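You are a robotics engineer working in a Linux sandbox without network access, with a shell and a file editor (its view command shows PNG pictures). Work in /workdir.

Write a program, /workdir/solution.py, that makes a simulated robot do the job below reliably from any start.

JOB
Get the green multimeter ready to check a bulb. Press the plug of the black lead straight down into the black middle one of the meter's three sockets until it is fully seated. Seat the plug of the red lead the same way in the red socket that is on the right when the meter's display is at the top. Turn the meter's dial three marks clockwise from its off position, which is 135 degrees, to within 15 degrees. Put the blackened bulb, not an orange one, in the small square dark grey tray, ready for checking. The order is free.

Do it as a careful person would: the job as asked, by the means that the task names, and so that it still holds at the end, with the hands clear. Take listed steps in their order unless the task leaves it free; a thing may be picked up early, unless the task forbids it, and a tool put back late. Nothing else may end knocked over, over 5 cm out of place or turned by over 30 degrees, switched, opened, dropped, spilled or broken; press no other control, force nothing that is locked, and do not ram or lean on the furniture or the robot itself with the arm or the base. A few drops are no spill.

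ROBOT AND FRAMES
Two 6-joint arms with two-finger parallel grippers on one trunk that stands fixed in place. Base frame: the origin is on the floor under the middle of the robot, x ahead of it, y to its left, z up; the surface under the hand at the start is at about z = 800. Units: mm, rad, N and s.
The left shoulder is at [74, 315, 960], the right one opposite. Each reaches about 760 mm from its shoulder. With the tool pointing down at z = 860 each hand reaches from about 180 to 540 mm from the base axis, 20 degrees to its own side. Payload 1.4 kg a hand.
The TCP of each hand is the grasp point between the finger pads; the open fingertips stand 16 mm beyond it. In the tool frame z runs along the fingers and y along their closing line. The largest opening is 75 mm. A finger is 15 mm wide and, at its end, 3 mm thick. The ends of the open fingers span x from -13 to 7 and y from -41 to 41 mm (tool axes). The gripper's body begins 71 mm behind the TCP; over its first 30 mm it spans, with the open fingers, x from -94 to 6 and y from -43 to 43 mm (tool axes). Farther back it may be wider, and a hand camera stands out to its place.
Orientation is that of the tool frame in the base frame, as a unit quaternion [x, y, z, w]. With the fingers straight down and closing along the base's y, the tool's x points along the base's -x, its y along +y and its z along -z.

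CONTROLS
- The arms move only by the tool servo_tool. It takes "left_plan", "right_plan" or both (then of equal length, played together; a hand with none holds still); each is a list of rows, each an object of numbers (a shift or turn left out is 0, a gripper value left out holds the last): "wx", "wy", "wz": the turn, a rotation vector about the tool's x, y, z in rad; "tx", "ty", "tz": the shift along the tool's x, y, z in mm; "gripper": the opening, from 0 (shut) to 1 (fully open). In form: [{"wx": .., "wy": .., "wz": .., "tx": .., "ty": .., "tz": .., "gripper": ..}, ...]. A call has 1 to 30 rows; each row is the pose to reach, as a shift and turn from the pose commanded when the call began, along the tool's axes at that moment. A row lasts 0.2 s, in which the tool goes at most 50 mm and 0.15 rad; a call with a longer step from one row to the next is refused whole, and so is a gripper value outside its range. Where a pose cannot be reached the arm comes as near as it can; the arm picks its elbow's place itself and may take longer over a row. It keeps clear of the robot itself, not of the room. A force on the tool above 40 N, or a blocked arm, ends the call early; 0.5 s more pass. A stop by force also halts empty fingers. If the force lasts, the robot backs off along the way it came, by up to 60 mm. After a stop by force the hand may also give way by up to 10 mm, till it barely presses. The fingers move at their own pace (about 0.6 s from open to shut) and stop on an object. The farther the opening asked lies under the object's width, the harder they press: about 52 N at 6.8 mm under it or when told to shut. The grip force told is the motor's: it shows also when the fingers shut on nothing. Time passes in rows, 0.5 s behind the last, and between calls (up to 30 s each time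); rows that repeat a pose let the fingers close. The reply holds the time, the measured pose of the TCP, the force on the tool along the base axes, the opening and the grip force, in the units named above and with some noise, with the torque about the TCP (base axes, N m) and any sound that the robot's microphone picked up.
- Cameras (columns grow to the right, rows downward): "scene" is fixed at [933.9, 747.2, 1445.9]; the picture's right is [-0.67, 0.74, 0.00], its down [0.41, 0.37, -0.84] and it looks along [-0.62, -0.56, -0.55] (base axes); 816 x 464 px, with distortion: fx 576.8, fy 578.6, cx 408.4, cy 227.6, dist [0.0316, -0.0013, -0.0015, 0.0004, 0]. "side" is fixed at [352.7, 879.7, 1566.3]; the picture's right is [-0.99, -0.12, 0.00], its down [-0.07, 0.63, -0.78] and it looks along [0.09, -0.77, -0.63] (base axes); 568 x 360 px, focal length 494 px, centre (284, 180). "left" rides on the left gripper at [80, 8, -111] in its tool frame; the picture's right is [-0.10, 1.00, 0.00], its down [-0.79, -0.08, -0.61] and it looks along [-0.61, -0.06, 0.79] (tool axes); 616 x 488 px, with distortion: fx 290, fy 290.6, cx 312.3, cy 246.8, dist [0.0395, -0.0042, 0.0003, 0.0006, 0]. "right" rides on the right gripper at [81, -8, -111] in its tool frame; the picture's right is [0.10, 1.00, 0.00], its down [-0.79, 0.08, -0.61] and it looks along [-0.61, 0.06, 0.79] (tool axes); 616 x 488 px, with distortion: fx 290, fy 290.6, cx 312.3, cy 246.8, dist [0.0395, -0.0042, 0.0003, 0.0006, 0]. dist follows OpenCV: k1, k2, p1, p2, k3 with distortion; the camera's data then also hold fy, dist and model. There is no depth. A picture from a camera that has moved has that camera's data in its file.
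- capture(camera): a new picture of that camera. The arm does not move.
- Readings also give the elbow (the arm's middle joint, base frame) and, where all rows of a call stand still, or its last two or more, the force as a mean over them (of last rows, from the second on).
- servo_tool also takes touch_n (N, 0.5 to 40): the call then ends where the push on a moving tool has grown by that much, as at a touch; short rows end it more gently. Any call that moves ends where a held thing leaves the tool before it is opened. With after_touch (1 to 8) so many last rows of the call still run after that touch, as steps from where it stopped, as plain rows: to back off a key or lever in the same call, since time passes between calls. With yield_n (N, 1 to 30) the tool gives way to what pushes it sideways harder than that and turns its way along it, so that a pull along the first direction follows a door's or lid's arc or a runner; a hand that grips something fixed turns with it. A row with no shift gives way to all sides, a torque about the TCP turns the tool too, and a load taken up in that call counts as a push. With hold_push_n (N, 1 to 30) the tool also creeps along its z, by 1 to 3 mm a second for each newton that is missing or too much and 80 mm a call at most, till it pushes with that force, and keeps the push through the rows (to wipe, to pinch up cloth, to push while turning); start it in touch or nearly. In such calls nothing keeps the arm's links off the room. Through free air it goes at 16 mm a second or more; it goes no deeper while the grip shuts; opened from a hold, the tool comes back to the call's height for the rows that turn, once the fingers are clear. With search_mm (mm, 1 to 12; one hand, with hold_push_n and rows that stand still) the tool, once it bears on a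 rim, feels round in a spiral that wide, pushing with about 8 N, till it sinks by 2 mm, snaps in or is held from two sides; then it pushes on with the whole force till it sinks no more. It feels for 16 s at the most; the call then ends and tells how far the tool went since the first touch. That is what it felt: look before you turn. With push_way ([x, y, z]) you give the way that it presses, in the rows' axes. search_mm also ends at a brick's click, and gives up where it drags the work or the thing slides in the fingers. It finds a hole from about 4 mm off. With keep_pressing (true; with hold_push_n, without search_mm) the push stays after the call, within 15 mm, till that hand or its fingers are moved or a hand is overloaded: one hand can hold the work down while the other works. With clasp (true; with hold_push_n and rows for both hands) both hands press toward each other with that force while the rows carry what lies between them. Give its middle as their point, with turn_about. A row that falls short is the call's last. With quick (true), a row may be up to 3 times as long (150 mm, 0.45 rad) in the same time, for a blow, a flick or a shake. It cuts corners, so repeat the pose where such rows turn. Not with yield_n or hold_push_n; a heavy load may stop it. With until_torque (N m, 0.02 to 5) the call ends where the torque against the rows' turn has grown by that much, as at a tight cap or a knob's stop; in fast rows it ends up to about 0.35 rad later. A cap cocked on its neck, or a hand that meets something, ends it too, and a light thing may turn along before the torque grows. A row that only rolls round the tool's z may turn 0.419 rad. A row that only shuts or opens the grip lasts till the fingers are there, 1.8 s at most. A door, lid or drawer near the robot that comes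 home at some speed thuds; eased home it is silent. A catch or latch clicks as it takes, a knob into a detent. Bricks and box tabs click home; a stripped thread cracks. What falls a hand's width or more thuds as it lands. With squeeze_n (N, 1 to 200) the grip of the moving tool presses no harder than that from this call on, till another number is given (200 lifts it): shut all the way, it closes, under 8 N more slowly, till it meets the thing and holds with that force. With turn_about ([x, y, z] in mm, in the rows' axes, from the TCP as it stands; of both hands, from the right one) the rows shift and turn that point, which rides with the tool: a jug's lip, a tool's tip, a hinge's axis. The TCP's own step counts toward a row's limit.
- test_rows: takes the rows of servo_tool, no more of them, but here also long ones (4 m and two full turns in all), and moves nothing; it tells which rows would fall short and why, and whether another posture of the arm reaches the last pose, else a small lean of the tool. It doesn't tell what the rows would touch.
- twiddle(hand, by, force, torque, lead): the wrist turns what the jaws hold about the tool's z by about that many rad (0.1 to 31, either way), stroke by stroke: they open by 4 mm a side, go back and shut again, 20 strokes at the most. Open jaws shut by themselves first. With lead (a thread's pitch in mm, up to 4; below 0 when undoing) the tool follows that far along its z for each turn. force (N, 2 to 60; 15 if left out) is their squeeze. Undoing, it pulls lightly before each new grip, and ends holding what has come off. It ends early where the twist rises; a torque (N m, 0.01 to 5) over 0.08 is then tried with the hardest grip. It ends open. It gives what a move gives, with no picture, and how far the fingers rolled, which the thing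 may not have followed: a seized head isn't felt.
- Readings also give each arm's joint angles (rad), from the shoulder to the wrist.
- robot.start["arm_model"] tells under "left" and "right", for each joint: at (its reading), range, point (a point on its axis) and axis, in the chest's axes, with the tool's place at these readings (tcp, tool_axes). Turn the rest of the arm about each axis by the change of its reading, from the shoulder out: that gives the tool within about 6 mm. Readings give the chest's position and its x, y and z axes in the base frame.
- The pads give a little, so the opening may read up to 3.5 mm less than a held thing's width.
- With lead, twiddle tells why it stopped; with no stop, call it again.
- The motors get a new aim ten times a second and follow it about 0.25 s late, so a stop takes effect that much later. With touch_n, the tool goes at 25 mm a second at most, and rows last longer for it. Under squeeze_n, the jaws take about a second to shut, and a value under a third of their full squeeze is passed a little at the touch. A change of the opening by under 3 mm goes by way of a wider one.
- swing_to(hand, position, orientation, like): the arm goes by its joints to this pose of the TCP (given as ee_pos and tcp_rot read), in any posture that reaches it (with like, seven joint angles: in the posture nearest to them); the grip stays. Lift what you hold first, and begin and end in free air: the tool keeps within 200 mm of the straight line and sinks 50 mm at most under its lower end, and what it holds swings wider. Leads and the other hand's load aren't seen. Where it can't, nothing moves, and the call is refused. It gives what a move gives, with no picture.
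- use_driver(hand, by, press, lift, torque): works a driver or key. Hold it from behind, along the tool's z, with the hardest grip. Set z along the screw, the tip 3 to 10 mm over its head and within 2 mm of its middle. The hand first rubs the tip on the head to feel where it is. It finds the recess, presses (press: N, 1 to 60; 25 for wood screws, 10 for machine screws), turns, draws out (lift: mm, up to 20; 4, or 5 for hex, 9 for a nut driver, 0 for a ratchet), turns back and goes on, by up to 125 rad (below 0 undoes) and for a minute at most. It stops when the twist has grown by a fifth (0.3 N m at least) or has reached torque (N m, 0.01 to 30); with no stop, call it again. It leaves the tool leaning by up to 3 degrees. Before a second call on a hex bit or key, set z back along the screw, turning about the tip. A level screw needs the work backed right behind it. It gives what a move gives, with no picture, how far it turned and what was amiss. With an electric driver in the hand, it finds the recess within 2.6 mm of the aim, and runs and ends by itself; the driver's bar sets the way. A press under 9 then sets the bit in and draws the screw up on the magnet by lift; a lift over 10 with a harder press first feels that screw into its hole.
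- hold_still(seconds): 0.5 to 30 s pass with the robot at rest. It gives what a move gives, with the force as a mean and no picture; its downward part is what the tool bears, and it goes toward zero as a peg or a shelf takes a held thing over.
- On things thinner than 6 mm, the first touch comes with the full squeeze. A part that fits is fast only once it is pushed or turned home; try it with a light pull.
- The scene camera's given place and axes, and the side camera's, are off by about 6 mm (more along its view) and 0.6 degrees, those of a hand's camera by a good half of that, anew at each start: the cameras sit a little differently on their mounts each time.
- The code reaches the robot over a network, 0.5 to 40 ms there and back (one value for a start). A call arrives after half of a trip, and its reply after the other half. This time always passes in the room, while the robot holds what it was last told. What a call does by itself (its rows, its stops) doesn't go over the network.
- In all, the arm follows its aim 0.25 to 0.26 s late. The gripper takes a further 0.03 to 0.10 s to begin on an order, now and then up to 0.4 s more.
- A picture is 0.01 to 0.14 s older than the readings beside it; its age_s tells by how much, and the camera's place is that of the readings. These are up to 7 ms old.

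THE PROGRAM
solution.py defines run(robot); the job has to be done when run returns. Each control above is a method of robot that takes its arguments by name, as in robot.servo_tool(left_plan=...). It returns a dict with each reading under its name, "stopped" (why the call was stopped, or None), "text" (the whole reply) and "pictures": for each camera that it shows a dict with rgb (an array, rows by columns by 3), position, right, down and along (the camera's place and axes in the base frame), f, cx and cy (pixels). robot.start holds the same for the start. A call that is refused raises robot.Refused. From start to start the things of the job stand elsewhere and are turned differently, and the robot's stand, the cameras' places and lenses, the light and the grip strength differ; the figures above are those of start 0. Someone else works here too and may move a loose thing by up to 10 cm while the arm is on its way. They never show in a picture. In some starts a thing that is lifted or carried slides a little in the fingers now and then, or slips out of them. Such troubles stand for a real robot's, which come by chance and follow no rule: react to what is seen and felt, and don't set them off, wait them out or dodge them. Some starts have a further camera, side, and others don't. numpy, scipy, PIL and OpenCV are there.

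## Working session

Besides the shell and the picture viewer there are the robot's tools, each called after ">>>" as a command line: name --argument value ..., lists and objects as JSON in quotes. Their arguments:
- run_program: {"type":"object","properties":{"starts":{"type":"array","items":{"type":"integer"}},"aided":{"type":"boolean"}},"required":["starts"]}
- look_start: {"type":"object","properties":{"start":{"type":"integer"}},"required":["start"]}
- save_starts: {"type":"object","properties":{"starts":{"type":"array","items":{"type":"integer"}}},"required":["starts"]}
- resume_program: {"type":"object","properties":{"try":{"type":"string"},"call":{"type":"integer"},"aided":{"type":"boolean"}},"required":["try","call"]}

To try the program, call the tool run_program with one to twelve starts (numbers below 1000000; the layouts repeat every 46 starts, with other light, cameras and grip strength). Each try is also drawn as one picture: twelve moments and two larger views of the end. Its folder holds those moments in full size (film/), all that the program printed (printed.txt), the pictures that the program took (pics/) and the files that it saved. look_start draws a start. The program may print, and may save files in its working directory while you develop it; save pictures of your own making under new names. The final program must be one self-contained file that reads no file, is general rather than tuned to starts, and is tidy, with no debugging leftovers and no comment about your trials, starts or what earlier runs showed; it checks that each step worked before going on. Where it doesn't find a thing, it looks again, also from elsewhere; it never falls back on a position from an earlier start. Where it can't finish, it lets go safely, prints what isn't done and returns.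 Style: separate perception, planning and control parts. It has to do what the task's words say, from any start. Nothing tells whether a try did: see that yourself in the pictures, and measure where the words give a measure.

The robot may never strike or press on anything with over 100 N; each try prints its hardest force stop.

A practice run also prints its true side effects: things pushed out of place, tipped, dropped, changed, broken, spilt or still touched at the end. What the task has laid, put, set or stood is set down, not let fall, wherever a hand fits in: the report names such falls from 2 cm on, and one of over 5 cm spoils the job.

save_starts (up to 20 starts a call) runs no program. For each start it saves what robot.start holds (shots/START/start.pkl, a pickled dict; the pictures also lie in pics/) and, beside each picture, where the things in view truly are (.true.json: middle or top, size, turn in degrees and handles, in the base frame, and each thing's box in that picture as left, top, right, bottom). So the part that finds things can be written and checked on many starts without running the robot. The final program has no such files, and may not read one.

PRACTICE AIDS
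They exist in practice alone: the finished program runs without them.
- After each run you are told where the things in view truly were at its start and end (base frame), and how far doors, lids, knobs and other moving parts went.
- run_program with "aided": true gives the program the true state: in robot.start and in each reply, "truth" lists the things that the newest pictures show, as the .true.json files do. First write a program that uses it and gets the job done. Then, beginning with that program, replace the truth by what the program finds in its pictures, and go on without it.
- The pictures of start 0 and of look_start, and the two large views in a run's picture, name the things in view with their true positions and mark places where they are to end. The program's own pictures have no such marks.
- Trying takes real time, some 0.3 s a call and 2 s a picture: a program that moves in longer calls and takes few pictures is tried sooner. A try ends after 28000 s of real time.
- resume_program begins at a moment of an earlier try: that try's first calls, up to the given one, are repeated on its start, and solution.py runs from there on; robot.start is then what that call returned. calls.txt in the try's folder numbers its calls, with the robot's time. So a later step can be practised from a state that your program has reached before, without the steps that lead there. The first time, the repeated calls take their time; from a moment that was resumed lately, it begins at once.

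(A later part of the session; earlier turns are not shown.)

```bash
cd /workdir/dev; cat src/f_control.py; sed -n '/^class HoleSearch/,$p' src/e_planning.py; grep -n "def " src/e_planning.py src/b_view.py
```

```text
# ======================================================================================
# Control
# ======================================================================================

class Arm:
    """One arm, moved in true poses."""

    ROW_KEYS = ("tx", "ty", "tz", "wx", "wy", "wz")
    # How far each joint's aim can move before friction lets the joint follow.
    STICTION = np.array([0.0035, 0.017, -0.015, 0.010, 0.007, 0.007])
    STIFFNESS = np.array([80e3, 80e3, 80e3, 10e3, 10e3, 10e3])  # of the joints, in N mm / rad
    MOST_LAG = np.array([118.0, 0.36])  # an arm that trails its aim by more counts as blocked

    def __init__(self, robot, hand, calibration, readings):
        self.robot, self.hand, self.calibration, self.readings = robot, hand, calibration, readings
        self.aim, self.report = self.joints, []

    @property
    def joints(self):
        axes = Rotation.from_quat(self.readings[self.hand + "_tcp_rot"]).as_matrix()
        return joints_for(self.hand, frame(self.readings[self.hand + "_ee_pos"], axes))

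    @property
    def pose(self):
        return self.calibration.tool(self.hand, self.joints)

    @property
    def opening(self):
        return self.readings[self.hand + "_gripper_width"]

    def heard(self, sound):
        """Whether this sound came during the last motion."""
        return any(line.startswith("heard") and sound in line for line in self.report)

    def play(self, path, opening=None, **options):
        """Run through these joint aims; gives whether the arm went through with them."""
        self.report = []
        for first in range(0, len(path), 30):
            origin, rows = inv(tcp_pose(self.hand, self.aim)), []
            for joints in path[first:first + 30]:
                self.aim = np.clip(joints, JOINT_LOW - 0.04, JOINT_HIGH)
                step = unscrew(origin @ tcp_pose(self.hand, self.aim))
                rows.append(dict(zip(self.ROW_KEYS, step.tolist())))
                if opening is not None:
                    rows[-1]["gripper"] = float(opening / OPEN)
            reply = self.robot.servo_tool(**{self.hand + "_plan": rows}, **options)
            self.readings.update(reply)
            self.report += reply["text"].splitlines()
            if reply["stopped"] or "out of reach" in reply["text"]:
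                self.aim = self.joints
                return False
        return True

    def nearest(self, pose):
        """The joints for a pose, which is drawn in toward the shoulder if it is too far out."""
        inward = -unit(from_shoulder(self.hand, pose))
        for distance in range(0, 80, 2):
            joints = self.calibration.joints(self.hand, frame(distance * inward) @ pose)
            if joints[2] > JOINT_LOW[2] and joints[3] < JOINT_HIGH[3]:
                break
        return np.clip(joints, JOINT_LOW, JOINT_HIGH)

    def route(self, goal, stride, straight):
        """Joint aims from the present aim to a pose, at most stride apart and slowing down."""
        first, last = self.aim, self.nearest(goal)
        start = self.calibration.tool(self.hand, first)

        def waypoint(share):
            pose = start @ screw(share * unscrew(inv(start) @ goal))
            if not straight:
                swung = self.calibration.tool(self.hand, first + share * (last - first))
                pose = raised(swung, pose[2, 3] - swung[2, 3])
            return self.nearest(pose)

        for count in range(1, 200):
            shares = np.sin(np.linspace(0, np.pi / 2, count + 1)[1:])
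            path = [first, *map(waypoint, shares)]
            poses = [tcp_pose(self.hand, joints) for joints in path]
            steps = np.array([unscrew(inv(a) @ b) for a, b in zip(poses, poses[1:])])
            if ((norm(steps.reshape(-1, 2, 3), axis=2) < [stride, min(0.12, stride / 120)]).all()
                    and np.abs(np.diff(path, axis=0))[:, :3].max() < stride / 150):
                break
        return path[1:]

    def move(self, goal, stride=35.0, straight=False, opening=None, **options):
        return self.play(self.route(goal, stride, straight), opening, **options)

    def rise(self, height=TRAVEL_Z, stride=15.0):
        """Go straight up to this height, drawing the hand in where the reach ends."""
        goal = self.calibration.tool(self.hand, self.aim)
        if goal[2, 3] < height - 12:
            goal[2, 3] = height
            self.move(goal, stride, True)

    def travel(self, goal, stride=35.0, opening=None):
        """Go to a pose, or to the place above it, at a height that clears the bench."""
        self.rise()
        if not self.move(raised(goal, max(0, TRAVEL_Z - 10 - goal[2, 3])), stride, opening=opening):
            raise Setback(f"the {self.hand} arm was held up on its way")

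    def shiver(self, joints, strength=1.6, count=10):
        """Aims that swing ever less about these joints, so that friction leaves no offset."""
        return [joints + self.STICTION * strength * (-1)**i * (1 - i / count)
                for i in range(count + 1)]

    def settle(self, goal, tolerance=1.2, tries=3, stride=8.0, opening=None):
        """Come to rest on a nearby pose in free air."""
        for _ in range(tries):
            path = self.route(goal, stride, True)
            ahead = 0.8 * abs(self.STICTION) * np.tanh((path[-1] - self.joints) / 0.005)
            if not self.play([*(path + ahead), *self.shiver(path[-1])], opening):
                raise Setback(f"the {self.hand} hand met something")
            miss = norm(self.pose[:3, 3] - goal[:3, 3])
            if miss < tolerance:
                break
            if miss > 2.5:  # more than friction explains: the arm's command is not what was thought
                self.aim += 0.8 * (self.joints - self.aim)

    def land(self, point, target, tolerance=0.0015):
        """Put a point of the tool down on a target a few millimetres below it.

        The light wrist joints take aim while friction holds the others; then the shoulder
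        alone lowers the hand, on a path that friction cannot bend."""
        def turns():
            return np.linalg.solve(jacobian(self.hand, self.joints, point)[:, [1, 3, 4]],
                                   target - place(self.pose, point))

        for _ in range(5):
            if norm(turns()[1:]) < tolerance:
                break
            aim = self.aim.copy()
            aim[3:5] = self.joints[3:5] + np.clip(turns()[1:], -0.05, 0.05)
            self.play(self.shiver(aim, np.array([0, 0, 0, 1.6, 1.6, 0]), 8))
        aim = self.aim.copy()
        aim[1] = self.joints[1] + turns()[0] + 1.8 * self.STICTION[1]
        self.play(list(np.linspace(self.aim, aim, 7)[1:]))

    def bearing_on(self, pose, point, force):
        """The joint aims at which the soft arm holds a pose while a point of it exerts a force."""
        joints = self.calibration.joints(self.hand, pose)
        give = force @ jacobian(self.hand, joints, point) / self.STIFFNESS
        lag = unscrew(inv(tcp_pose(self.hand, joints)) @ tcp_pose(self.hand, joints + give))
        return joints + give / max(1, *norm(lag.reshape(2, 3), axis=1) / self.MOST_LAG)

    def press(self, pose, point, force, wobble=0.0):
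        """Press down with a point of the tool, also leaning all round with the wobble's force."""
        aim = self.bearing_on(pose, point, -force * UP)
        path = list(np.linspace(self.aim, aim, 4 + int(np.abs(aim - self.aim).sum() / 0.05))[1:])
        if wobble:
            sideways = np.tile(ring(6), (2, 1)) * np.linspace(wobble, wobble / 2, 12)[:, None]
            path += [self.bearing_on(pose, point, lean - force * UP) for lean in sideways] + [aim]
        return self.play(path)

    def grip(self, squeeze):
        """Shut the fingers on what is between them; gives the opening that is left."""
        self.play([self.aim] * 7, 0, squeeze_n=squeeze)
        return self.opening

    def open(self, opening=OPEN):
        self.play([self.aim] * 3, opening)
class HoleSearch:
    """Weighs where a socket's hole is, from where a pin was set down round its expected place."""

    SPOTS = np.moveaxis(np.mgrid[-10:10.1:0.25, -5:5.1:0.25], 0, -1)
    TOUCH = -1.0  # the height at which a pin reads when it stands on the meter's face

    def __init__(self, to_camera):
        self.slope = to_camera[2] / to_camera[0]
        self.expected = 2.3 * (to_camera[0] > 0)  # behind its lead a plug seems nearer than it is
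        self.offsets = self.SPOTS - [self.expected, 0]
        self.aims, self.tips = [], []

    @property
    def face(self):
        return np.percentile([tip[2] for tip in self.tips], 70) if self.tips else self.TOUCH

    def sunk(self, tip):
        return self.face - tip[2] > 2.4 and not self.astray(tip)

    def astray(self, tip):
        """Whether the pin has skidded far off, or gone down beside the meter."""
        return (abs(tip) > [*self.SPOTS[-1, -1] + 3, SEATED_DEPTH + 2]).any()

    def missed(self, tip):
        """Take note of where the pin stood after the last aim."""
        if self.astray(tip):
            self.aims.pop()
        else:
            self.tips.append(tip)

    def aim(self):
        """Where to set the pin down next, allowing for how it strayed the last times."""
        odds = (1 + ((self.offsets / [3.5, 1.8])**2).sum(-1))**-2.5
        if self.tips:  # a pin that reads too high or low was misjudged along the sight line
            surprise = self.offsets[..., 0] * self.slope - (self.face - self.TOUCH)
            odds *= 0.03 + np.exp(-0.5 * (surprise / 1.0)**2)
        for tip in self.tips:
            near = np.exp(-(norm(self.SPOTS - tip[:2], axis=-1) / 1.4)**4)
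            odds *= 1 + near * (3 if self.sunk(tip) else -0.9)
        best = self.SPOTS.reshape(-1, 2)[cv2.GaussianBlur(odds, (0, 0), 3).argmax()]
        strays = [tip[:2] - aim for aim, tip in zip(self.aims, self.tips)][-4:]
        self.aims.append(best - sum(strays) / (len(strays) + 0.7))
        return np.r_[self.aims[-1], self.face]


class Planner:
    """Chooses poses that an arm reaches with room to spare and that touch nothing."""

    def __init__(self, calibration):
        self.calibration = calibration

    def slack(self, hand, pose):
        """How far the joints are from their limits at this pose."""
        joints = self.calibration.joints(hand, pose)
        return np.minimum(joints - JOINT_LOW, JOINT_HIGH - joints).min()

    def cost(self, hand, pose, opening, boxes, lift=12.0):
        """How awkward it is to come down into a pose; infinite where that cannot be done."""
        slack = min(self.slack(hand, pose), self.slack(hand, raised(pose, lift)))
        if slack < 0.04:
            return np.inf
        points = hand_points(hand, opening)
        placed = place(pose, points)
        room = np.minimum(gaps(placed, boxes), placed[:, 2] - BENCH_Z + 4)
        room = (room - 0.035 * norm(points, axis=1)).min()
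        return np.inf if room < 0 else 0.15 / slack + 2 / (1 + room)

    def viewpoint(self, hand, target, swing, distance):
        """A pose high over the bench from which the hand's camera has the target in sight."""
        spot = camera_mount(hand)[:3, 3] + distance * np.array([-0.27, 0, 0.96])
        outward = bearing(target - arm_root(hand))
        options = []
        for lean, share, back in product(range(-5, 51, 5), (1, 0.5, 0), range(0, 451, 30)):
            pose = tool_pose(target, outward + share * swing, lean * DEG) @ frame(-spot)
            pose[:3, 3] -= back * turn("z", outward)[:3, 0]
            pose[2, 3] = max(pose[2, 3], TRAVEL_Z - 10)
            if self.slack(hand, pose) > 0.1:
                options.append((abs(lean - 5) + 25 * (1 - share) + back / 2, pose))
        return cheapest(options, "no place to look from")

    def dial_stroke(self, meters, angles, seated):
        """The hand, its opening and its poses that take the dial's bar through these places of
        the meter and these angles, as far as one hold allows."""
        options = []
        for hand, quarter, lean in product(SIDE, range(4), range(0, 51, 5)):
            opening = 60 if quarter % 2 else 28  # across the bar's ends, or its sides
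            poses = [meter @ fingertip_pose(DIAL + 7 * UP, quarter * np.pi / 2 - angle, lean * DEG)
                     for meter, angle in zip(meters, angles)]
            costs = list(takewhile(np.isfinite, (
                self.cost(hand, pose, opening, meter_boxes(meter, seated)[1:])
                for meter, pose in zip(meters, poses))))
            count = len(costs) if len(costs) == len(poses) else (len(costs) - 1) // 3 * 3 + 1
            if count > 1:
                options.append((max(costs[:count]) + lean / 30 + 1.5 * (quarter % 2) - 0.4 * count,
                                hand, opening, np.array(poses[:count])))
        return cheapest(options, "the dial is out of reach")

    def socket_reach(self, shift=0):
        """How far the left hand must reach to the sockets once the meter is shifted."""
        sockets = place(self.calibration.meter(), [SOCKETS["black"], SOCKETS["red"]]) + shift
        return norm((sockets - arm_root("left"))[:, :2], axis=1).max()

    def meter_shift(self, trays, plugs):
        """How the meter must be moved for the left hand to be able to press the plugs home."""
        rim = place(self.calibration.meter(), square(1, 9) * [*METER_HALF, 0] - 28 * UP)
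        spared = [(2, box(tray, 0, TRAY_HALF + 10)) for tray in trays]
        spared += [(4, box(level(plug, BENCH_Z), (12, 0, 0), (40, 28, 60))) for plug in plugs]
        options = []
        for shift in (length * way for length in range(20, 221, 5) for way in ring(36)):
            if self.socket_reach(shift) < PRESSING_REACH - 20:
                swept = np.vstack([rim + step for step in np.linspace(0, shift, 9)[1:]])
                crowding = sum(weight * max(0, -gaps(swept, [room]).min())
                               for weight, room in spared)
                options.append((norm(shift) + crowding, shift))
        return cheapest(options, "the meter is out of reach")

    def seating(self, colour, hold, trail, seated):
        """For a hold on a plug, options of cost and its seat on the meter.

        trail is the tail's heading less the hand's. The lead should run straight back to
        where it comes from: wound round, it would fall across the sockets."""
        meter = self.calibration.meter()
        socket = place(meter, SOCKETS[colour] * [1, 1, 0] - SEATED_DEPTH * UP)
        other = place(meter, SOCKETS["red" if colour == "black" else "black"])
        taken = [part for plug in seated for part in plug_boxes(meter @ plug)]
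        outward = bearing(socket - arm_root("left"))
        for swing in np.arange(-110, 111, 10) * DEG:
            yaw = outward + swing - heading_of(hold)
            plug = frame(socket) @ turn("z", yaw)
            toward_other = abs(wrap(yaw - bearing(other - socket)))
            tail = place(plug, between((5, 0, TAIL_HEIGHT), (30, 0, TAIL_HEIGHT), 6))
            if toward_other > 40 * DEG and (not taken or gaps(tail, taken).min() > 5):
                wound = outward + swing + trail - bearing(LEADS_FROM - socket[:2])
                cost = self.cost("left", plug @ hold, 17, meter_boxes(meter, seated), 20)
                blocking = (2 * ramp(toward_other, 100 * DEG, 40 * DEG)
                            + (0 if taken else 20) * ramp(toward_other, 70 * DEG, 40 * DEG))
                stretched = 25 * ramp(self.calibration.joints("left", plug @ hold)[2], 1.0, 0.4)**2
                yield (cost + 0.3 * swing**2 + 0.5 * wound**2 + blocking + stretched,
                       inv(meter) @ plug)

    def pushes(self, hold, seat, way, seated):
        """The tool's poses and the forces that press a plug home, to be tried one after another.

        A plug that has tilted in the fingers wedges halfway: it is rocked, this way first."""
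        meter = self.calibration.meter()
        boxes = meter_boxes(meter, seated)
        for force, pitch in ((12, 0), (15, 0), (15, 10), (15, 20), (18, 0), (15, -10), (15, -20),
                             (24, 0), (30, 0)):
            pose = meter @ seat @ turn("y", way * pitch * DEG) @ hold
            if not pitch or self.cost("left", raised(pose, 4), 10, boxes, 0) < np.inf:
                yield raised(pose, -1), force

    def plug_grasp(self, colour, plug, tail, seated, boxes, facing=None):
        """The hold and trail that are best both for taking a standing plug and for seating it.

        The closing fingers turn a plug whose tail lies askew between them. Fingers that are
        round the tail already must keep their heading: facing."""
        outward = bearing(plug[:3, 3] - arm_root("left"))
        options = []
        leans = np.arange(5, 53, 4) * DEG if plug[2, 2] > np.cos(40 * DEG) else ()
        for trail, lean in product(np.arange(-2, 3) * np.pi, leans):
            skews = [skew for skew in np.arange(-60, 61, 10) * DEG
                     if abs(tail + skew - trail - outward) < JOINT_HIGH[5]
                     and (facing is None or skew == 0 and np.cos(tail - trail - facing) > 0)]
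            seats = self.seating(colour, plug_hold(-trail, lean), trail, seated) if skews else ()
            later = min((seat[0] for seat in seats), default=np.inf)
            for skew in skews if later < np.inf else ():
                hold = plug_hold(skew - trail, lean)
                cost = (8 * skew**2 + 40 * skew**4 + 0.5 * abs(trail) + 3 * (lean - 25 * DEG)**2
                        + 10 * ramp(lean, 37 * DEG, 53 * DEG)**2)
                options.append((later + cost + self.cost("left", plug @ hold, 36, boxes),
                                hold, trail))
        return cheapest(options, f"there is no way to grip the {colour} plug")

    def bench_spot_cost(self, spot, home):
        """How awkward it is to work at a spot on the bench; home is where a plug once stood."""
        bench_edge = min(home[0, 3], self.calibration.meter()[0, 3]) - 30  # or nearer still
        cost = norm(spot - home[:3, 3]) / 200 + 3 * ramp(norm(spot - arm_root("left")), 560, 720)
        return cost if spot[0] > bench_edge else np.inf

    def standings(self, plug, home, boxes):
        """Options of cost and a pose on the bench in which a fallen plug is upright, or nearly so.

        From where it lies, or from within reach of where it once stood, it is swung round a point
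        along its lead and drawn away from there: bent, the lead would throw it over again."""
        roll = np.arctan2(plug[2, 1], plug[2, 2])
        rests = {0.0} | {roll - np.clip(roll, -most * DEG, most * DEG) for most in (60, 72)}
        swings = np.arange(-90, 91, 15) * DEG
        outward = from_shoulder("left", home)
        bases = plug, frame(min(0, 520 - norm(outward)) * unit(outward)) @ home
        for base, pull, swing, rest in product(bases, range(0, 121, 40), swings, rests):
            heading = bearing(2 * base[:3, 0] + np.cross(base[:3, 1], UP))
            anchor = frame(place(base, PLUG_HEAD)) @ turn("z", heading) @ frame((100, 0, 0))
            stand = anchor @ turn("z", swing) @ frame((-100 - pull, 0, 0)) @ turn("x", rest)
            soles = place(stand, PLUG_FEET[:, :3])[:, 2] - PLUG_FEET[:, 3]
            stand = raised(stand, BENCH_Z - soles.min())
            if gaps(place(stand, between((-10, 0, 0), (pull + 40, 0, 0), 8)), boxes).min() > 20:
                cost = pull / 100 + swing**2 + 5 * abs(rest)
                yield cost + self.bench_spot_cost(stand[:3, 3], home), stand @ frame(-PLUG_HEAD)

    def righting(self, plug, home, boxes):
        """For a plug that lies badly: how to take it, the hold once shut, where to stand it."""
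        grips = [(0, partial(plug_hold, lean=lean * DEG)) for lean in range(-30, 61, 15)]
        if abs(plug[2, 1]) > 0.6 or plug[2, 2] < -0.5:
            grips = [((lean / 20)**2 + 2 * abs(cant), partial(tail_hold, plug, cant, lean * DEG))
                     for cant in (-0.2, 0, 0.2) for lean in range(0, 46, 15)]
        stands, options = list(self.standings(plug, home, boxes)), []
        for (cost, grip), end in product(grips, (0, np.pi)):
            taking, skew = min((self.cost("left", plug @ grip(end + skew), 24, boxes) + 4 * skew**2,
                                skew) for skew in np.arange(-45, 46, 15) * DEG)
            take, hold = grip(end + skew), grip(end)
            for later, stand in stands if taking < np.inf else ():
                later += self.cost("left", stand @ hold, 19, boxes, 30)
                if later < np.inf:
                    loose = level(stand, BENCH_Z) @ loose_hold(hold)
                    later += min(5, self.cost("left", loose, 19, boxes))
                    options.append((cost + taking + later, take, hold, stand))
        return cheapest(options, "no way to stand a plug up")

    def lead_pull(self, pieces, plug, home, boxes):
        """The tool's poses to take a lead near its plug and to lay it down on the open bench."""
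        options = []
        for (merit, piece), end, skew, lean in product(pieces, (0, np.pi), (-0.6, 0, 0.6),
                                                       (0, 0.25, 0.5, 0.7)):
            if merit > 0.6:
                take = level(piece, BENCH_Z) @ fingertip_pose(np.zeros(3), end + skew, lean)
                cost = self.cost("left", take, 40, boxes) + 3 * lean + 2 * abs(skew) - 5 * merit
                options.append((cost + norm((piece - plug)[:2, 3]) / 25, take))
        take, options = cheapest(options, "a plug cannot be taken, nor can its lead"), []
        for distance, way, swing in product(range(0, 241, 40), ring(12), (-0.8, 0, 0.8)):
            spot = np.r_[home[:2, 3], BENCH_Z + 12] + distance * way
            lay = fingertip_pose(spot, heading_of(take) + swing, 0.2)
            options.append((self.cost("left", lay, 20, boxes) + self.bench_spot_cost(spot, home)
                            + swing**2 + 5 * ramp(gaps([spot], boxes)[0], 120, 30), lay))
        return take, cheapest(options, "there is no room to lay a lead down")

    def bulb_placings(self, hold, tray):
        """Options of cost and the tool's pose with the bulb lying in the tray."""
        boxes = meter_boxes(self.calibration.meter()) + tray_boxes(tray)
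        middle = level(tray, BENCH_Z + TRAY_FLOOR + GLOBE_RADIUS)
        for yaw in np.arange(0, 360, 15) * DEG:
            bulb = middle @ turn("z", yaw) @ frame(-BULB_MIDDLE)
            swing = wrap(heading_of(bulb @ hold) - bearing(tray[:3, 3] - arm_root("right")))
            yield self.cost("right", bulb @ hold, 33, boxes, 35) + 0.2 * swing**2, bulb @ hold

    def bulb_grasp(self, bulb, tray, view):
        """The tool's pose in the frame of the levelled bulb, for a hold on its globe."""
        bulb = level(bulb, bulb[2, 3])
        boxes = meter_boxes(self.calibration.meter()) + tray_boxes(tray)
        options = []
        for angles in product((0, 180), range(-45, 46, 15), range(0, 41, 8), range(-20, 21, 10)):
            end, skew, lean, cant = np.radians(angles)
            hold = globe_hold(end + skew, lean, cant)
            cost = self.cost("right", bulb @ hold, 39, boxes + [box(bulb, (25, 0, -4), (9, 7, 7))])
            if cost < np.inf:
                points = place(bulb @ hold, hand_points("right", 39))
                low = view.pixels(points[points[:, 2] < BENCH_Z + 42])
                cost += 30 * sample(view.blurred("black", 2), low).mean()
                options.append((cost + 3 * skew**2 + 2 * lean + 8 * cant**2, hold))
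        options.sort(key=lambda option: option[0])
        return cheapest(((cost + min(c for c, _ in self.bulb_placings(hold, tray)), hold)
                         for cost, hold in options[:40]), "no way to take the bulb to the tray")
src/e_planning.py:15:def box(pose, middle, half):
src/e_planning.py:19:def plug_boxes(plug):
src/e_planning.py:24:def meter_boxes(meter, seated=()):
src/e_planning.py:31:def tray_boxes(tray):
src/e_planning.py:37:def hand_points(hand, opening):
src/e_planning.py:44:def gaps(points, boxes):
src/e_planning.py:49:def fingertip_pose(point, heading, lean):
src/e_planning.py:56:def plug_hold(heading, lean):
src/e_planning.py:61:def tail_hold(plug, cant, lean, heading):
src/e_planning.py:68:def loose_hold(hold):
src/e_planning.py:75:def globe_hold(heading, lean, cant):
src/e_planning.py:80:def park_pose(hand):
src/e_planning.py:84:def cheapest(options, trouble):
src/e_planning.py:98:    def __init__(self, to_camera):
src/e_planning.py:105:    def face(self):
src/e_planning.py:108:    def sunk(self, tip):
src/e_planning.py:111:    def astray(self, tip):
src/e_planning.py:115:    def missed(self, tip):
src/e_planning.py:122:    def aim(self):
src/e_planning.py:140:    def __init__(self, calibration):
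src/e_planning.py:143:    def slack(self, hand, pose):
src/e_planning.py:148:    def cost(self, hand, pose, opening, boxes, lift=12.0):
src/e_planning.py:159:    def viewpoint(self, hand, target, swing, distance):
src/e_planning.py:172:    def dial_stroke(self, meters, angles, seated):
src/e_planning.py:189:    def socket_reach(self, shift=0):
src/e_planning.py:194:    def meter_shift(self, trays, plugs):
src/e_planning.py:208:    def seating(self, colour, hold, trail, seated):
src/e_planning.py:232:    def pushes(self, hold, seat, way, seated):
src/e_planning.py:244:    def plug_grasp(self, colour, plug, tail, seated, boxes, facing=None):
src/e_planning.py:266:    def bench_spot_cost(self, spot, home):
src/e_planning.py:272:    def standings(self, plug, home, boxes):
src/e_planning.py:292:    def righting(self, plug, home, boxes):
src/e_planning.py:311:    def lead_pull(self, pieces, plug, home, boxes):
src/e_planning.py:328:    def bulb_placings(self, hold, tray):
src/e_planning.py:337:    def bulb_grasp(self, bulb, tray, view):
src/b_view.py:13:    def __init__(self, picture, pose=None):
src/b_view.py:26:    def eye(self):
src/b_view.py:29:    def depth(self, points):
src/b_view.py:32:    def pixels(self, points):
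src/b_view.py:40:    def rays(self, pixels):
src/b_view.py:47:    def on_level(self, pixels, height):
src/b_view.py:52:    def hide(self, points, margin=2):
src/b_view.py:61:    def balanced(self):
src/b_view.py:72:    def shade(self):
src/b_view.py:80:    def colour(self):
src/b_view.py:97:    def blurred(self, colour, blur):
src/b_view.py:106:def in_work_area(points, margin=0.0):
src/b_view.py:111:def sample(image, pixels):
src/b_view.py:118:def maximise(score, trials, rounds=6, count=250):
src/b_view.py:135:def outline_of(pieces):
src/b_view.py:141:def find_edges(view, pose, outline, reach):
src/b_view.py:167:def doubt(shift, tilt):
src/b_view.py:172:def fit_edges(view, pose, outline_from, spread, reaches, expected=None):
src/b_view.py:201:def finger_outline(opening):
src/b_view.py:210:def fit_mount(hand, picture):
src/b_view.py:215:    def contrast(shifts, _):
```

```bash
cd /workdir/dev; cat rec.py; sed -n '/^Outline/,/^def maximise/p' src/b_view.py | head -90
```

```text
import pickle, sys, time, traceback
class Rec:
    def __init__(s,robot):
        s.r=robot; s.start=robot.start; s.Refused=robot.Refused; s.log=[]; s.job=None; s.out=open('out.txt','w'); s.tr={}
    def __getattr__(s,n):
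        f=getattr(s.r,n)
        def g(**k):
            if len(s.log)>620: raise RuntimeError('cap')
            out=f(**k); s.log.append((n,k,out))
            for t in out.get('truth',[]):
                if any(w in t['name'] for w in('plug','bulb','tray','probe')) or t['name'].endswith('meter'):
                    o=s.tr.get(t['name']); c=np.array(t['centre'])
                    if o is None or norm(c-o[0])>6 or abs(t['tilt']-o[1])>8:
                        note('   TRUE',t['name'],t['centre'],t['yaw'],t['tilt']); s.tr[t['name']]=c,t['tilt']
            if n!='capture':
                extra=[l for l in out['text'].split('\n') if not l.startswith(('left_','right_','chest','clock','left joints','right joints','stops so far'))]
                if extra: note('   reply',*extra)
            return out
        return g
    def save(s): pickle.dump([('start',{},s.start)]+s.log,open('log.pkl','wb')); s.out.close(); pickle.dump(HELD[:36],open('held.pkl','wb'))
def note(*a):
    np.set_printoptions(suppress=True,precision=1,linewidth=200)
    print(len(REC.log),*[round(float(x),2) if isinstance(x,(float,np.floating)) else x for x in a],file=REC.out,flush=True)
def keep(**k): REC.log[-1][2].setdefault('dbg',{}).update(k)
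def deg6(T): return None if T is None else unscrew(T)/[1,1,1,DEG,DEG,DEG]
def spy(owner,name,after):
    g=globals(); f=g.get(name) if owner is None else getattr(owner,name,None)
    if f is None: return
    def w(*a,**k):
        r=f(*a,**k); after(r,*a,**k); return r
    if owner is None: g[name]=w
    else: setattr(owner,name,w)
def _look(r,s,hand,*a,**k):
    keep(pose=r[0].pose,tool=s.arms[hand].pose,meter=s.calibration.meter(),clear=np.packbits(r[0].clear>0),seen=r[1],mount=s.mounts[hand])
spy(Eyes,'look',_look)
spy(Eyes,'blank_robot',lambda r,s,*a:keep(pose=r.pose,meter=s.calibration.meter(),clear=np.packbits(r.clear>0)))
spy(None,'fit_meter',lambda f,v,g,*a:note('  meter fit',*((f.matched,f.share,deg6(inv(g)@f.pose)) if f else ['none'])))
spy(None,'fit_mount',lambda r,h,*a:note('mount',h,r[1],r[0][:3,3]))
spy(None,'spot_meter',lambda r,v:note('spot meter',deg6(r[0]),r[1]))
spy(None,'read_dial',lambda r,*a:note('dial',None if r is None else round(r/DEG)))
def spy_spot(name):
    f=globals()[name]
    def w(*a):
        r=sorted(f(*a),key=lambda c:-c[0]); note(name,a[0] if isinstance(a[0],str) else '',len(a[-1]),*[x for m,p in r[:2] for x in(m,deg6(p).round())]); return r
    globals()[name]=w
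_depth=[0]
def _wrap_depth():
    f=spot_plug
    def w(*a):
        _depth[0]+=1
        try: return list(f(*a))
        finally: _depth[0]-=1
    globals()['spot_plug']=w
_wrap_depth()
for _n in('spot_plug','spot_bulb','spot_tray'): spy_spot(_n)
def _follow(r,v,c,e,s,*a,**k):
    if not _depth[0]: note('  follow',c,r[1],r[0].matched,r[0].share,deg6(inv(e)@r[0].pose)); keep(plug=r[0].pose,expected=e,spread=s,colour=c)
spy(None,'follow_plug',_follow)
spy(Planner,'plug_grasp',lambda r,*a:note('plug grasp lean',round(np.arccos(-r[0][2,2])/DEG),'skew',round(wrap(heading_of(r[0])+r[1])/DEG),'trail',round(r[1]/DEG),'tail',round(a[3]/DEG)))
spy(Planner,'bulb_grasp',lambda r,*a:note('bulb grasp lean',round(np.arccos(-r[2,2])/DEG),'heading',round(bearing(r[:,1])/DEG-90)))
spy(Planner,'dial_stroke',lambda r,*a:note('stroke',r[0],r[1],len(r[2]),'lean',round(np.arccos(-r[2][0][2,2])/DEG)))
spy(Arm,'grip',lambda r,s,*a:note('grip',s.hand,r,s.readings[s.hand+'_finger_force']))
spy(Arm,'settle',lambda r,s,g,*a,**k:note('  settled',s.pose[:3,3]-g[:3,3]))
spy(Setback,'__init__',lambda r,s,*a:note('SETBACK',*a))
def before(owner,name,say):
    f=getattr(owner,name)
    def w(*a,**k):
        say(*a,**k); return f(*a,**k)
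    setattr(owner,name,w)
for _n in('tray_bulb','set_dial','seat_plug','return_meter'): before(Job,_n,lambda s,*a,_n=_n:note('STEP',_n,*a))
_force=[0]
before(Arm,'press',lambda s,p,pt,f,*a,**k:_force.__setitem__(0,f))
spy(Job,'pin_place',lambda r,s,*a:note('pressed',r) if _force[0]<10 else note('pushed',_force[0],any('snap' in e[2]['text'] for e in REC.log[-3:]),r[2],'lean',round(np.arccos(-s.arms['left'].pose[2,2])/DEG)))
spy(HoleSearch,'aim',lambda r,s:note('aim',r))
spy(Arm,'land',lambda r,s,p,t,*a:note('landed',place(s.pose,p)-t))
spy(Planner,'righting',lambda r,s,p,*a:note('righting',deg6(p).round(),deg6(r[2]).round()))
spy(Planner,'lead_pull',lambda r,*a:note('DRAW',r[0][:3,3],r[1][:3,3]))
spy(Job,'as_expected',lambda r,*a:r or note('unexpected'))
_run=run
def run(robot):
    global REC
    REC=Rec(robot)
    try: _run(REC)
    except Exception: note("CRASH",traceback.format_exc())
    finally: REC.save()
spy(HeldPlug,'sighting',lambda r,s,v,t:note('  sighting',r[0],deg6(inv(t@s.pose)@r[1])))
HELD=[]
def _held(r,s,v,t):
    o=REC.log[-1][2]; HELD.append(dict(i=len(REC.log),pic=o['pictures']['left'],pose=v.pose,clear=np.packbits(v.clear>0),tool=t,held=s.pose,colour=s.colour,meter=o['dbg']['meter'],truth=[x for x in o.get('truth',[]) if 'plug' in x['name']]))
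spy(HeldPlug,'sighting',_held)
Outline = namedtuple("Outline", "points along outward shade")
Fit = namedtuple("Fit", "pose spread matched share")  # spread: covariance in the thing's frame


def outline_of(pieces):
    """One outline from pieces of (points, directions along, directions outward, shade)."""
    return Outline(*(np.concatenate([np.broadcast_to(p[i], p[0].shape) for p in pieces])
                     for i in range(3)), np.array([p[3] for p in pieces for _ in p[0]]))


def find_edges(view, pose, outline, reach):
    """Look across an outline for the picture's edges, up to reach pixels away.

    Gives the edges' pixels and normals, where one was found and where one could be seen."""
    start = view.pixels(place(pose, outline.points))
    along, outward = (view.pixels(place(pose, outline.points + 0.2 * way)) - start
                      for way in (outline.along, outline.outward))
    normal = unit(along[:, ::-1] * [1, -1])
    normal *= np.sign((normal * outward).sum(1, keepdims=True))
    steps = np.arange(-reach - 1.5, reach + 1.6, 0.5)
    probes = start[:, None] + steps[:, None] * normal[:, None]
    profile = np.zeros(probes.shape[:2])
    for name in set(outline.shade):
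        profile[outline.shade == name] = sample(view.shade[name], probes[outline.shade == name])
    clear = sample(view.clear, probes) > 0.99
    clear = clear[:, :-4] & clear[:, 4:]
    fall, steps = (profile[:, :-4] - profile[:, 4:]) * clear, steps[2:-2]
    peaks = (fall[:, 1:-1] >= fall[:, :-2]) & (fall[:, 1:-1] >= fall[:, 2:])
    at = (fall[:, 1:-1] * peaks * np.exp(-0.5 * (steps[1:-1] / reach)**2)).argmax(1)
    rows = np.arange(len(at))
    before, peak, after = (fall[rows, at + i] for i in range(3))
    offset = steps[at + 1] + 0.25 * (before - after) / np.minimum(before - 2 * peak + after, -1e-6)
    found = (peak > 1) & peaks[rows, at]
    return start + (offset * found)[:, None] * normal, normal, found, clear[:, len(steps) // 2]


def doubt(shift, tilt):
    """The covariance of a pose that may be off by so much along and about its own axes."""
    return np.diag(np.r_[np.broadcast_to(shift, 3), np.broadcast_to(tilt, 3)]**2.0)


def fit_edges(view, pose, outline_from, spread, reaches, expected=None):
    """Move a shape until its outline lies on the edges in the view.

    outline_from gives the outline for an eye in the shape's frame; spread is the covariance
    of the expected pose."""
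    expected, stiffness = pose if expected is None else expected, inv(spread)
    nudge = np.array([0.01] * 3 + [1e-4] * 3)
    nudges = screw(np.vstack([np.zeros(6), np.diag(nudge)]))
    for reach in reaches:
        outline = outline_from(place(inv(pose), view.eye))
        edges, normals, found, visible = find_edges(view, pose, outline, reach)
        for _ in range(4):
            misses = ((view.pixels(place(pose @ nudges, outline.points)) - edges) * normals).sum(-1)
            slopes = (misses[1:] - misses[0]) / nudge[:, None]
            weights = found / (max(0.5, reach / 4)**2 + misses[0]**2)
            spread = inv((slopes * weights) @ slopes.T + stiffness)
            pull = (slopes * weights) @ misses[0] + stiffness @ unscrew(inv(expected) @ pose)
            pose = pose @ screw(-spread @ pull)
    matched = int((found & visible & (np.abs(misses[0]) < 0.9)).sum())
    return Fit(pose, spread, matched, matched / max(visible.sum(), 1))


# --- The fingers -----------------------------------------------------------------------

# A finger's outline as its own camera sees it, with y counted outward from the pad.
FINGER_INNER = np.array([[6.8, 0, 14.4], [-5.1, 0, 15.5], [-17.8, 0, 1.4], [-40.4, 0, -33.2]])
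FINGER_OUTER = np.array([[6, 1.8, 16.6], [6, 7.3, -12.8], [6, 12.4, -25.1], [6, 18.8, -40.2]])


def finger_outline(opening):
    pieces = []
    for side, (line, way) in product((-1, 1), ((FINGER_INNER, -1), (FINGER_OUTER, 1))):
        line = (line + [0, opening / 2, 0]) * [1, side, 1]
        for start, end in zip(line, line[1:]):
            pieces.append((between(start, end, 10), unit(end - start), [0, side * way, 0], "black"))
    return outline_of(pieces)


def fit_mount(hand, picture):
    """The pose in which a hand's camera really sits, from where its open fingers show."""
    view, outline = View(picture, camera_mount(hand)), finger_outline(OPEN)
    inside, outside = (outline.points + way * outline.outward for way in (-1.2, 1.2))

    def contrast(shifts, _):
        dark, light = (sample(view.shade["light"], view.pixels(points + shifts[:, None]))
                       for points in (inside, outside))
        return np.clip(light - dark, -1, 4).mean(1)

    shift, _ = maximise(contrast, np.mgrid[-9:10:1.5, -9:10:1.5, -9:10:1.5].reshape(3, -1).T)
```

```bash
cd /workdir/dev; cat ed.py; sed -n 56,117p src/b_view.py; grep -n "plug_outline\|silhouette_score" src/*.py; sed -n '/^def silhouette_score/,/^def /p' src/c_things.py; nproc; free -g | head -2
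```

```text
def sub(f,a,b,n=1):
    s=open('src/'+f).read(); assert s.count(a)>=1,(f,a); open('src/'+f,'w').write(s.replace(a,b) if n==0 else s.replace(a,b,n))
def cut(f,a,b,new):
    s=open('src/'+f).read(); i=s.index(a); j=s.index(b,i) if b else len(s); open('src/'+f,'w').write(s[:i]+new+s[j:])
A,B,C,D,E,F,G='a_geometry.py b_view.py c_things.py d_calibration.py e_planning.py f_control.py g_job.py'.split()
            hull = cv2.convexHull(np.rint(self.pixels(points)).astype(np.int32))
            cv2.fillConvexPoly(self.clear, hull, 0)
            cv2.polylines(self.clear, [hull], True, 0, 2 * margin)

    @cached_property
    def balanced(self):
        """The picture, smoothed a little, with the bench's wood as the colour reference."""
        image = cv2.GaussianBlur(self.rgb.astype(np.float32), (0, 0), 0.7)
        grid = np.mgrid[:image.shape[1]:5, :image.shape[0]:5].reshape(2, -1).T
        grid = grid[in_work_area(self.on_level(grid, BENCH_Z), 100)]
        r, g, b = image[grid[:, 1], grid[:, 0]].T
        woody = (r > 1.12 * b) & (g > b) & (r > g) & (r < 1.7 * g) & (r > 60)
        wood = np.median(np.c_[r, g, b][woody], 0) if woody.sum() > 30 else WOOD
        return image * (WOOD / wood).astype(np.float32)

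    @cached_property
    def shade(self):
        """Images whose value falls across an edge, going out of a region of that colour."""
        r, g, b = cv2.split(self.balanced)
        light = (r + g + b) / 3
        return {"red": (r - 1.25 * g) / 16, "green": (g - (r + b) / 2) / 7, "blue": b / 12,
                "light": light / 6, "black": -light / 6}

    @cached_property
    def colour(self):
        """How surely each pixel has a colour, from 0 to 1."""
        r, g, b = cv2.split(self.balanced)
        green = ramp((g - r) / (g + r + 10), 0.08, 0.2)
        grey = ramp((b + 10) / (r + 10), 0.74, 0.88) * (1 - green)
        blueness = (b + 5) / (g + 5)
        dull = grey * ramp(g, 150, 125)
        sombre = ramp((r - g) / (r + g + 20), 0.3, 0.2) * (1 - green)
        return {
            "red": ramp((r - g) / (r + g + 20), 0.19, 0.31) * ramp(blueness, 0.65, 0.8),
            "black": ramp(r - 0.7 * b, 54, 32) * ramp(g, 125, 90) * sombre,
            "drab": np.maximum(ramp(r - 0.8 * b, 52, 40) * sombre, grey),
            "blue": ramp((b - r) / (b + r + 20), 0.06, 0.11) * ramp(b, 70, 110) * (1 - green),
            "orange": ramp((r - b) / (r + b + 20), 0.33, 0.42) * ramp(blueness, 0.75, 0.65),
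            "gleam": ramp(cv2.morphologyEx(b, cv2.MORPH_TOPHAT, np.ones((9, 9))), 15, 45),
            "dull": dull, "ground": (1 - dull) * (1 - green), "green": green, "grey": grey}

    def blurred(self, colour, blur):
        """A colour's map without the robot in it, blurred by so many pixels."""
        if (colour, blur) not in self._blurred:
            self._blurred = dict(list(self._blurred.items())[-7:])
            self._blurred[colour, blur] = cv2.GaussianBlur(
                self.colour[colour] * self.clear, (0, 0), blur)
        return self._blurred[colour, blur]


def in_work_area(points, margin=0.0):
    spot = points[..., :2]
    return ((spot > WORK_AREA[0] - margin) & (spot < WORK_AREA[1] + margin)).all(-1)


def sample(image, pixels):
    """Values of an image at pixel positions, 0 outside it."""
    flat = np.asarray(pixels, np.float32).reshape(len(pixels), -1, 2)
    values = cv2.remap(image, flat[..., 0], flat[..., 1], cv2.INTER_LINEAR)
    return values.reshape(pixels.shape[:-1] + image.shape[2:])


src/c_things.py:154:def silhouette_score(view, colour, poses, balls):
src/c_things.py:211:        return silhouette_score(view, colour, tried, balls) + bonus(view, tried) - odd.min(1)
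src/c_things.py:264:def plug_outline(colour, with_pin, eye):
src/c_things.py:290:    fit = fit_edges(view, guess @ head, partial(plug_outline, colour, dark_pin), spread,
src/c_things.py:301:        return (silhouette_score(view, colour, poses, PLUG_BALLS) + gleam_bonus(view, poses)
def silhouette_score(view, colour, poses, balls):
    """For each pose, how well a chain of balls (x, y, z, radius) fills a patch of colour."""
    centres = place(poses, balls[:, :3])
    sight = centres[0, 0] - view.eye
    sideways = unit(np.cross(sight, view.pose[:3, 1]))
    plane = np.array([sideways, unit(np.cross(sight, sideways))])
    spokes = ring(10)[:, :2] @ plane
    gap = 1.2 + 1.3 * norm(sight) / view.focal[0]
    radii = balls[:, 3, None, None]
    inner = centres[:, :, None] + np.maximum(0.6 * radii, radii - gap) * spokes
    outer = centres[:, :, None] + (radii + gap) * spokes
    flat_outer, flat_centres = (points @ plane.T @ [1, 1j] for points in (outer, centres))
    free = np.ones(outer.shape[:3], bool)
    for i, radius in enumerate(balls[:, 3]):
        free &= np.abs(flat_outer - flat_centres[:, i, None, None]) > radius + 0.8 * gap
    image = view.blurred(colour, 0.5)
    around = view.pixels(outer)
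    spill = np.maximum(sample(image, around), 0.6 * (1 - sample(view.clear, around)))
    spill = (spill * free).sum((1, 2)) / free.sum((1, 2))
    return sample(image, view.pixels(inner)).mean((1, 2)) - spill


def thick_spots(view, colour, radius):
2
               total        used        free      shared  buff/cache   available
Mem:               3           0           3           0           0           3
```

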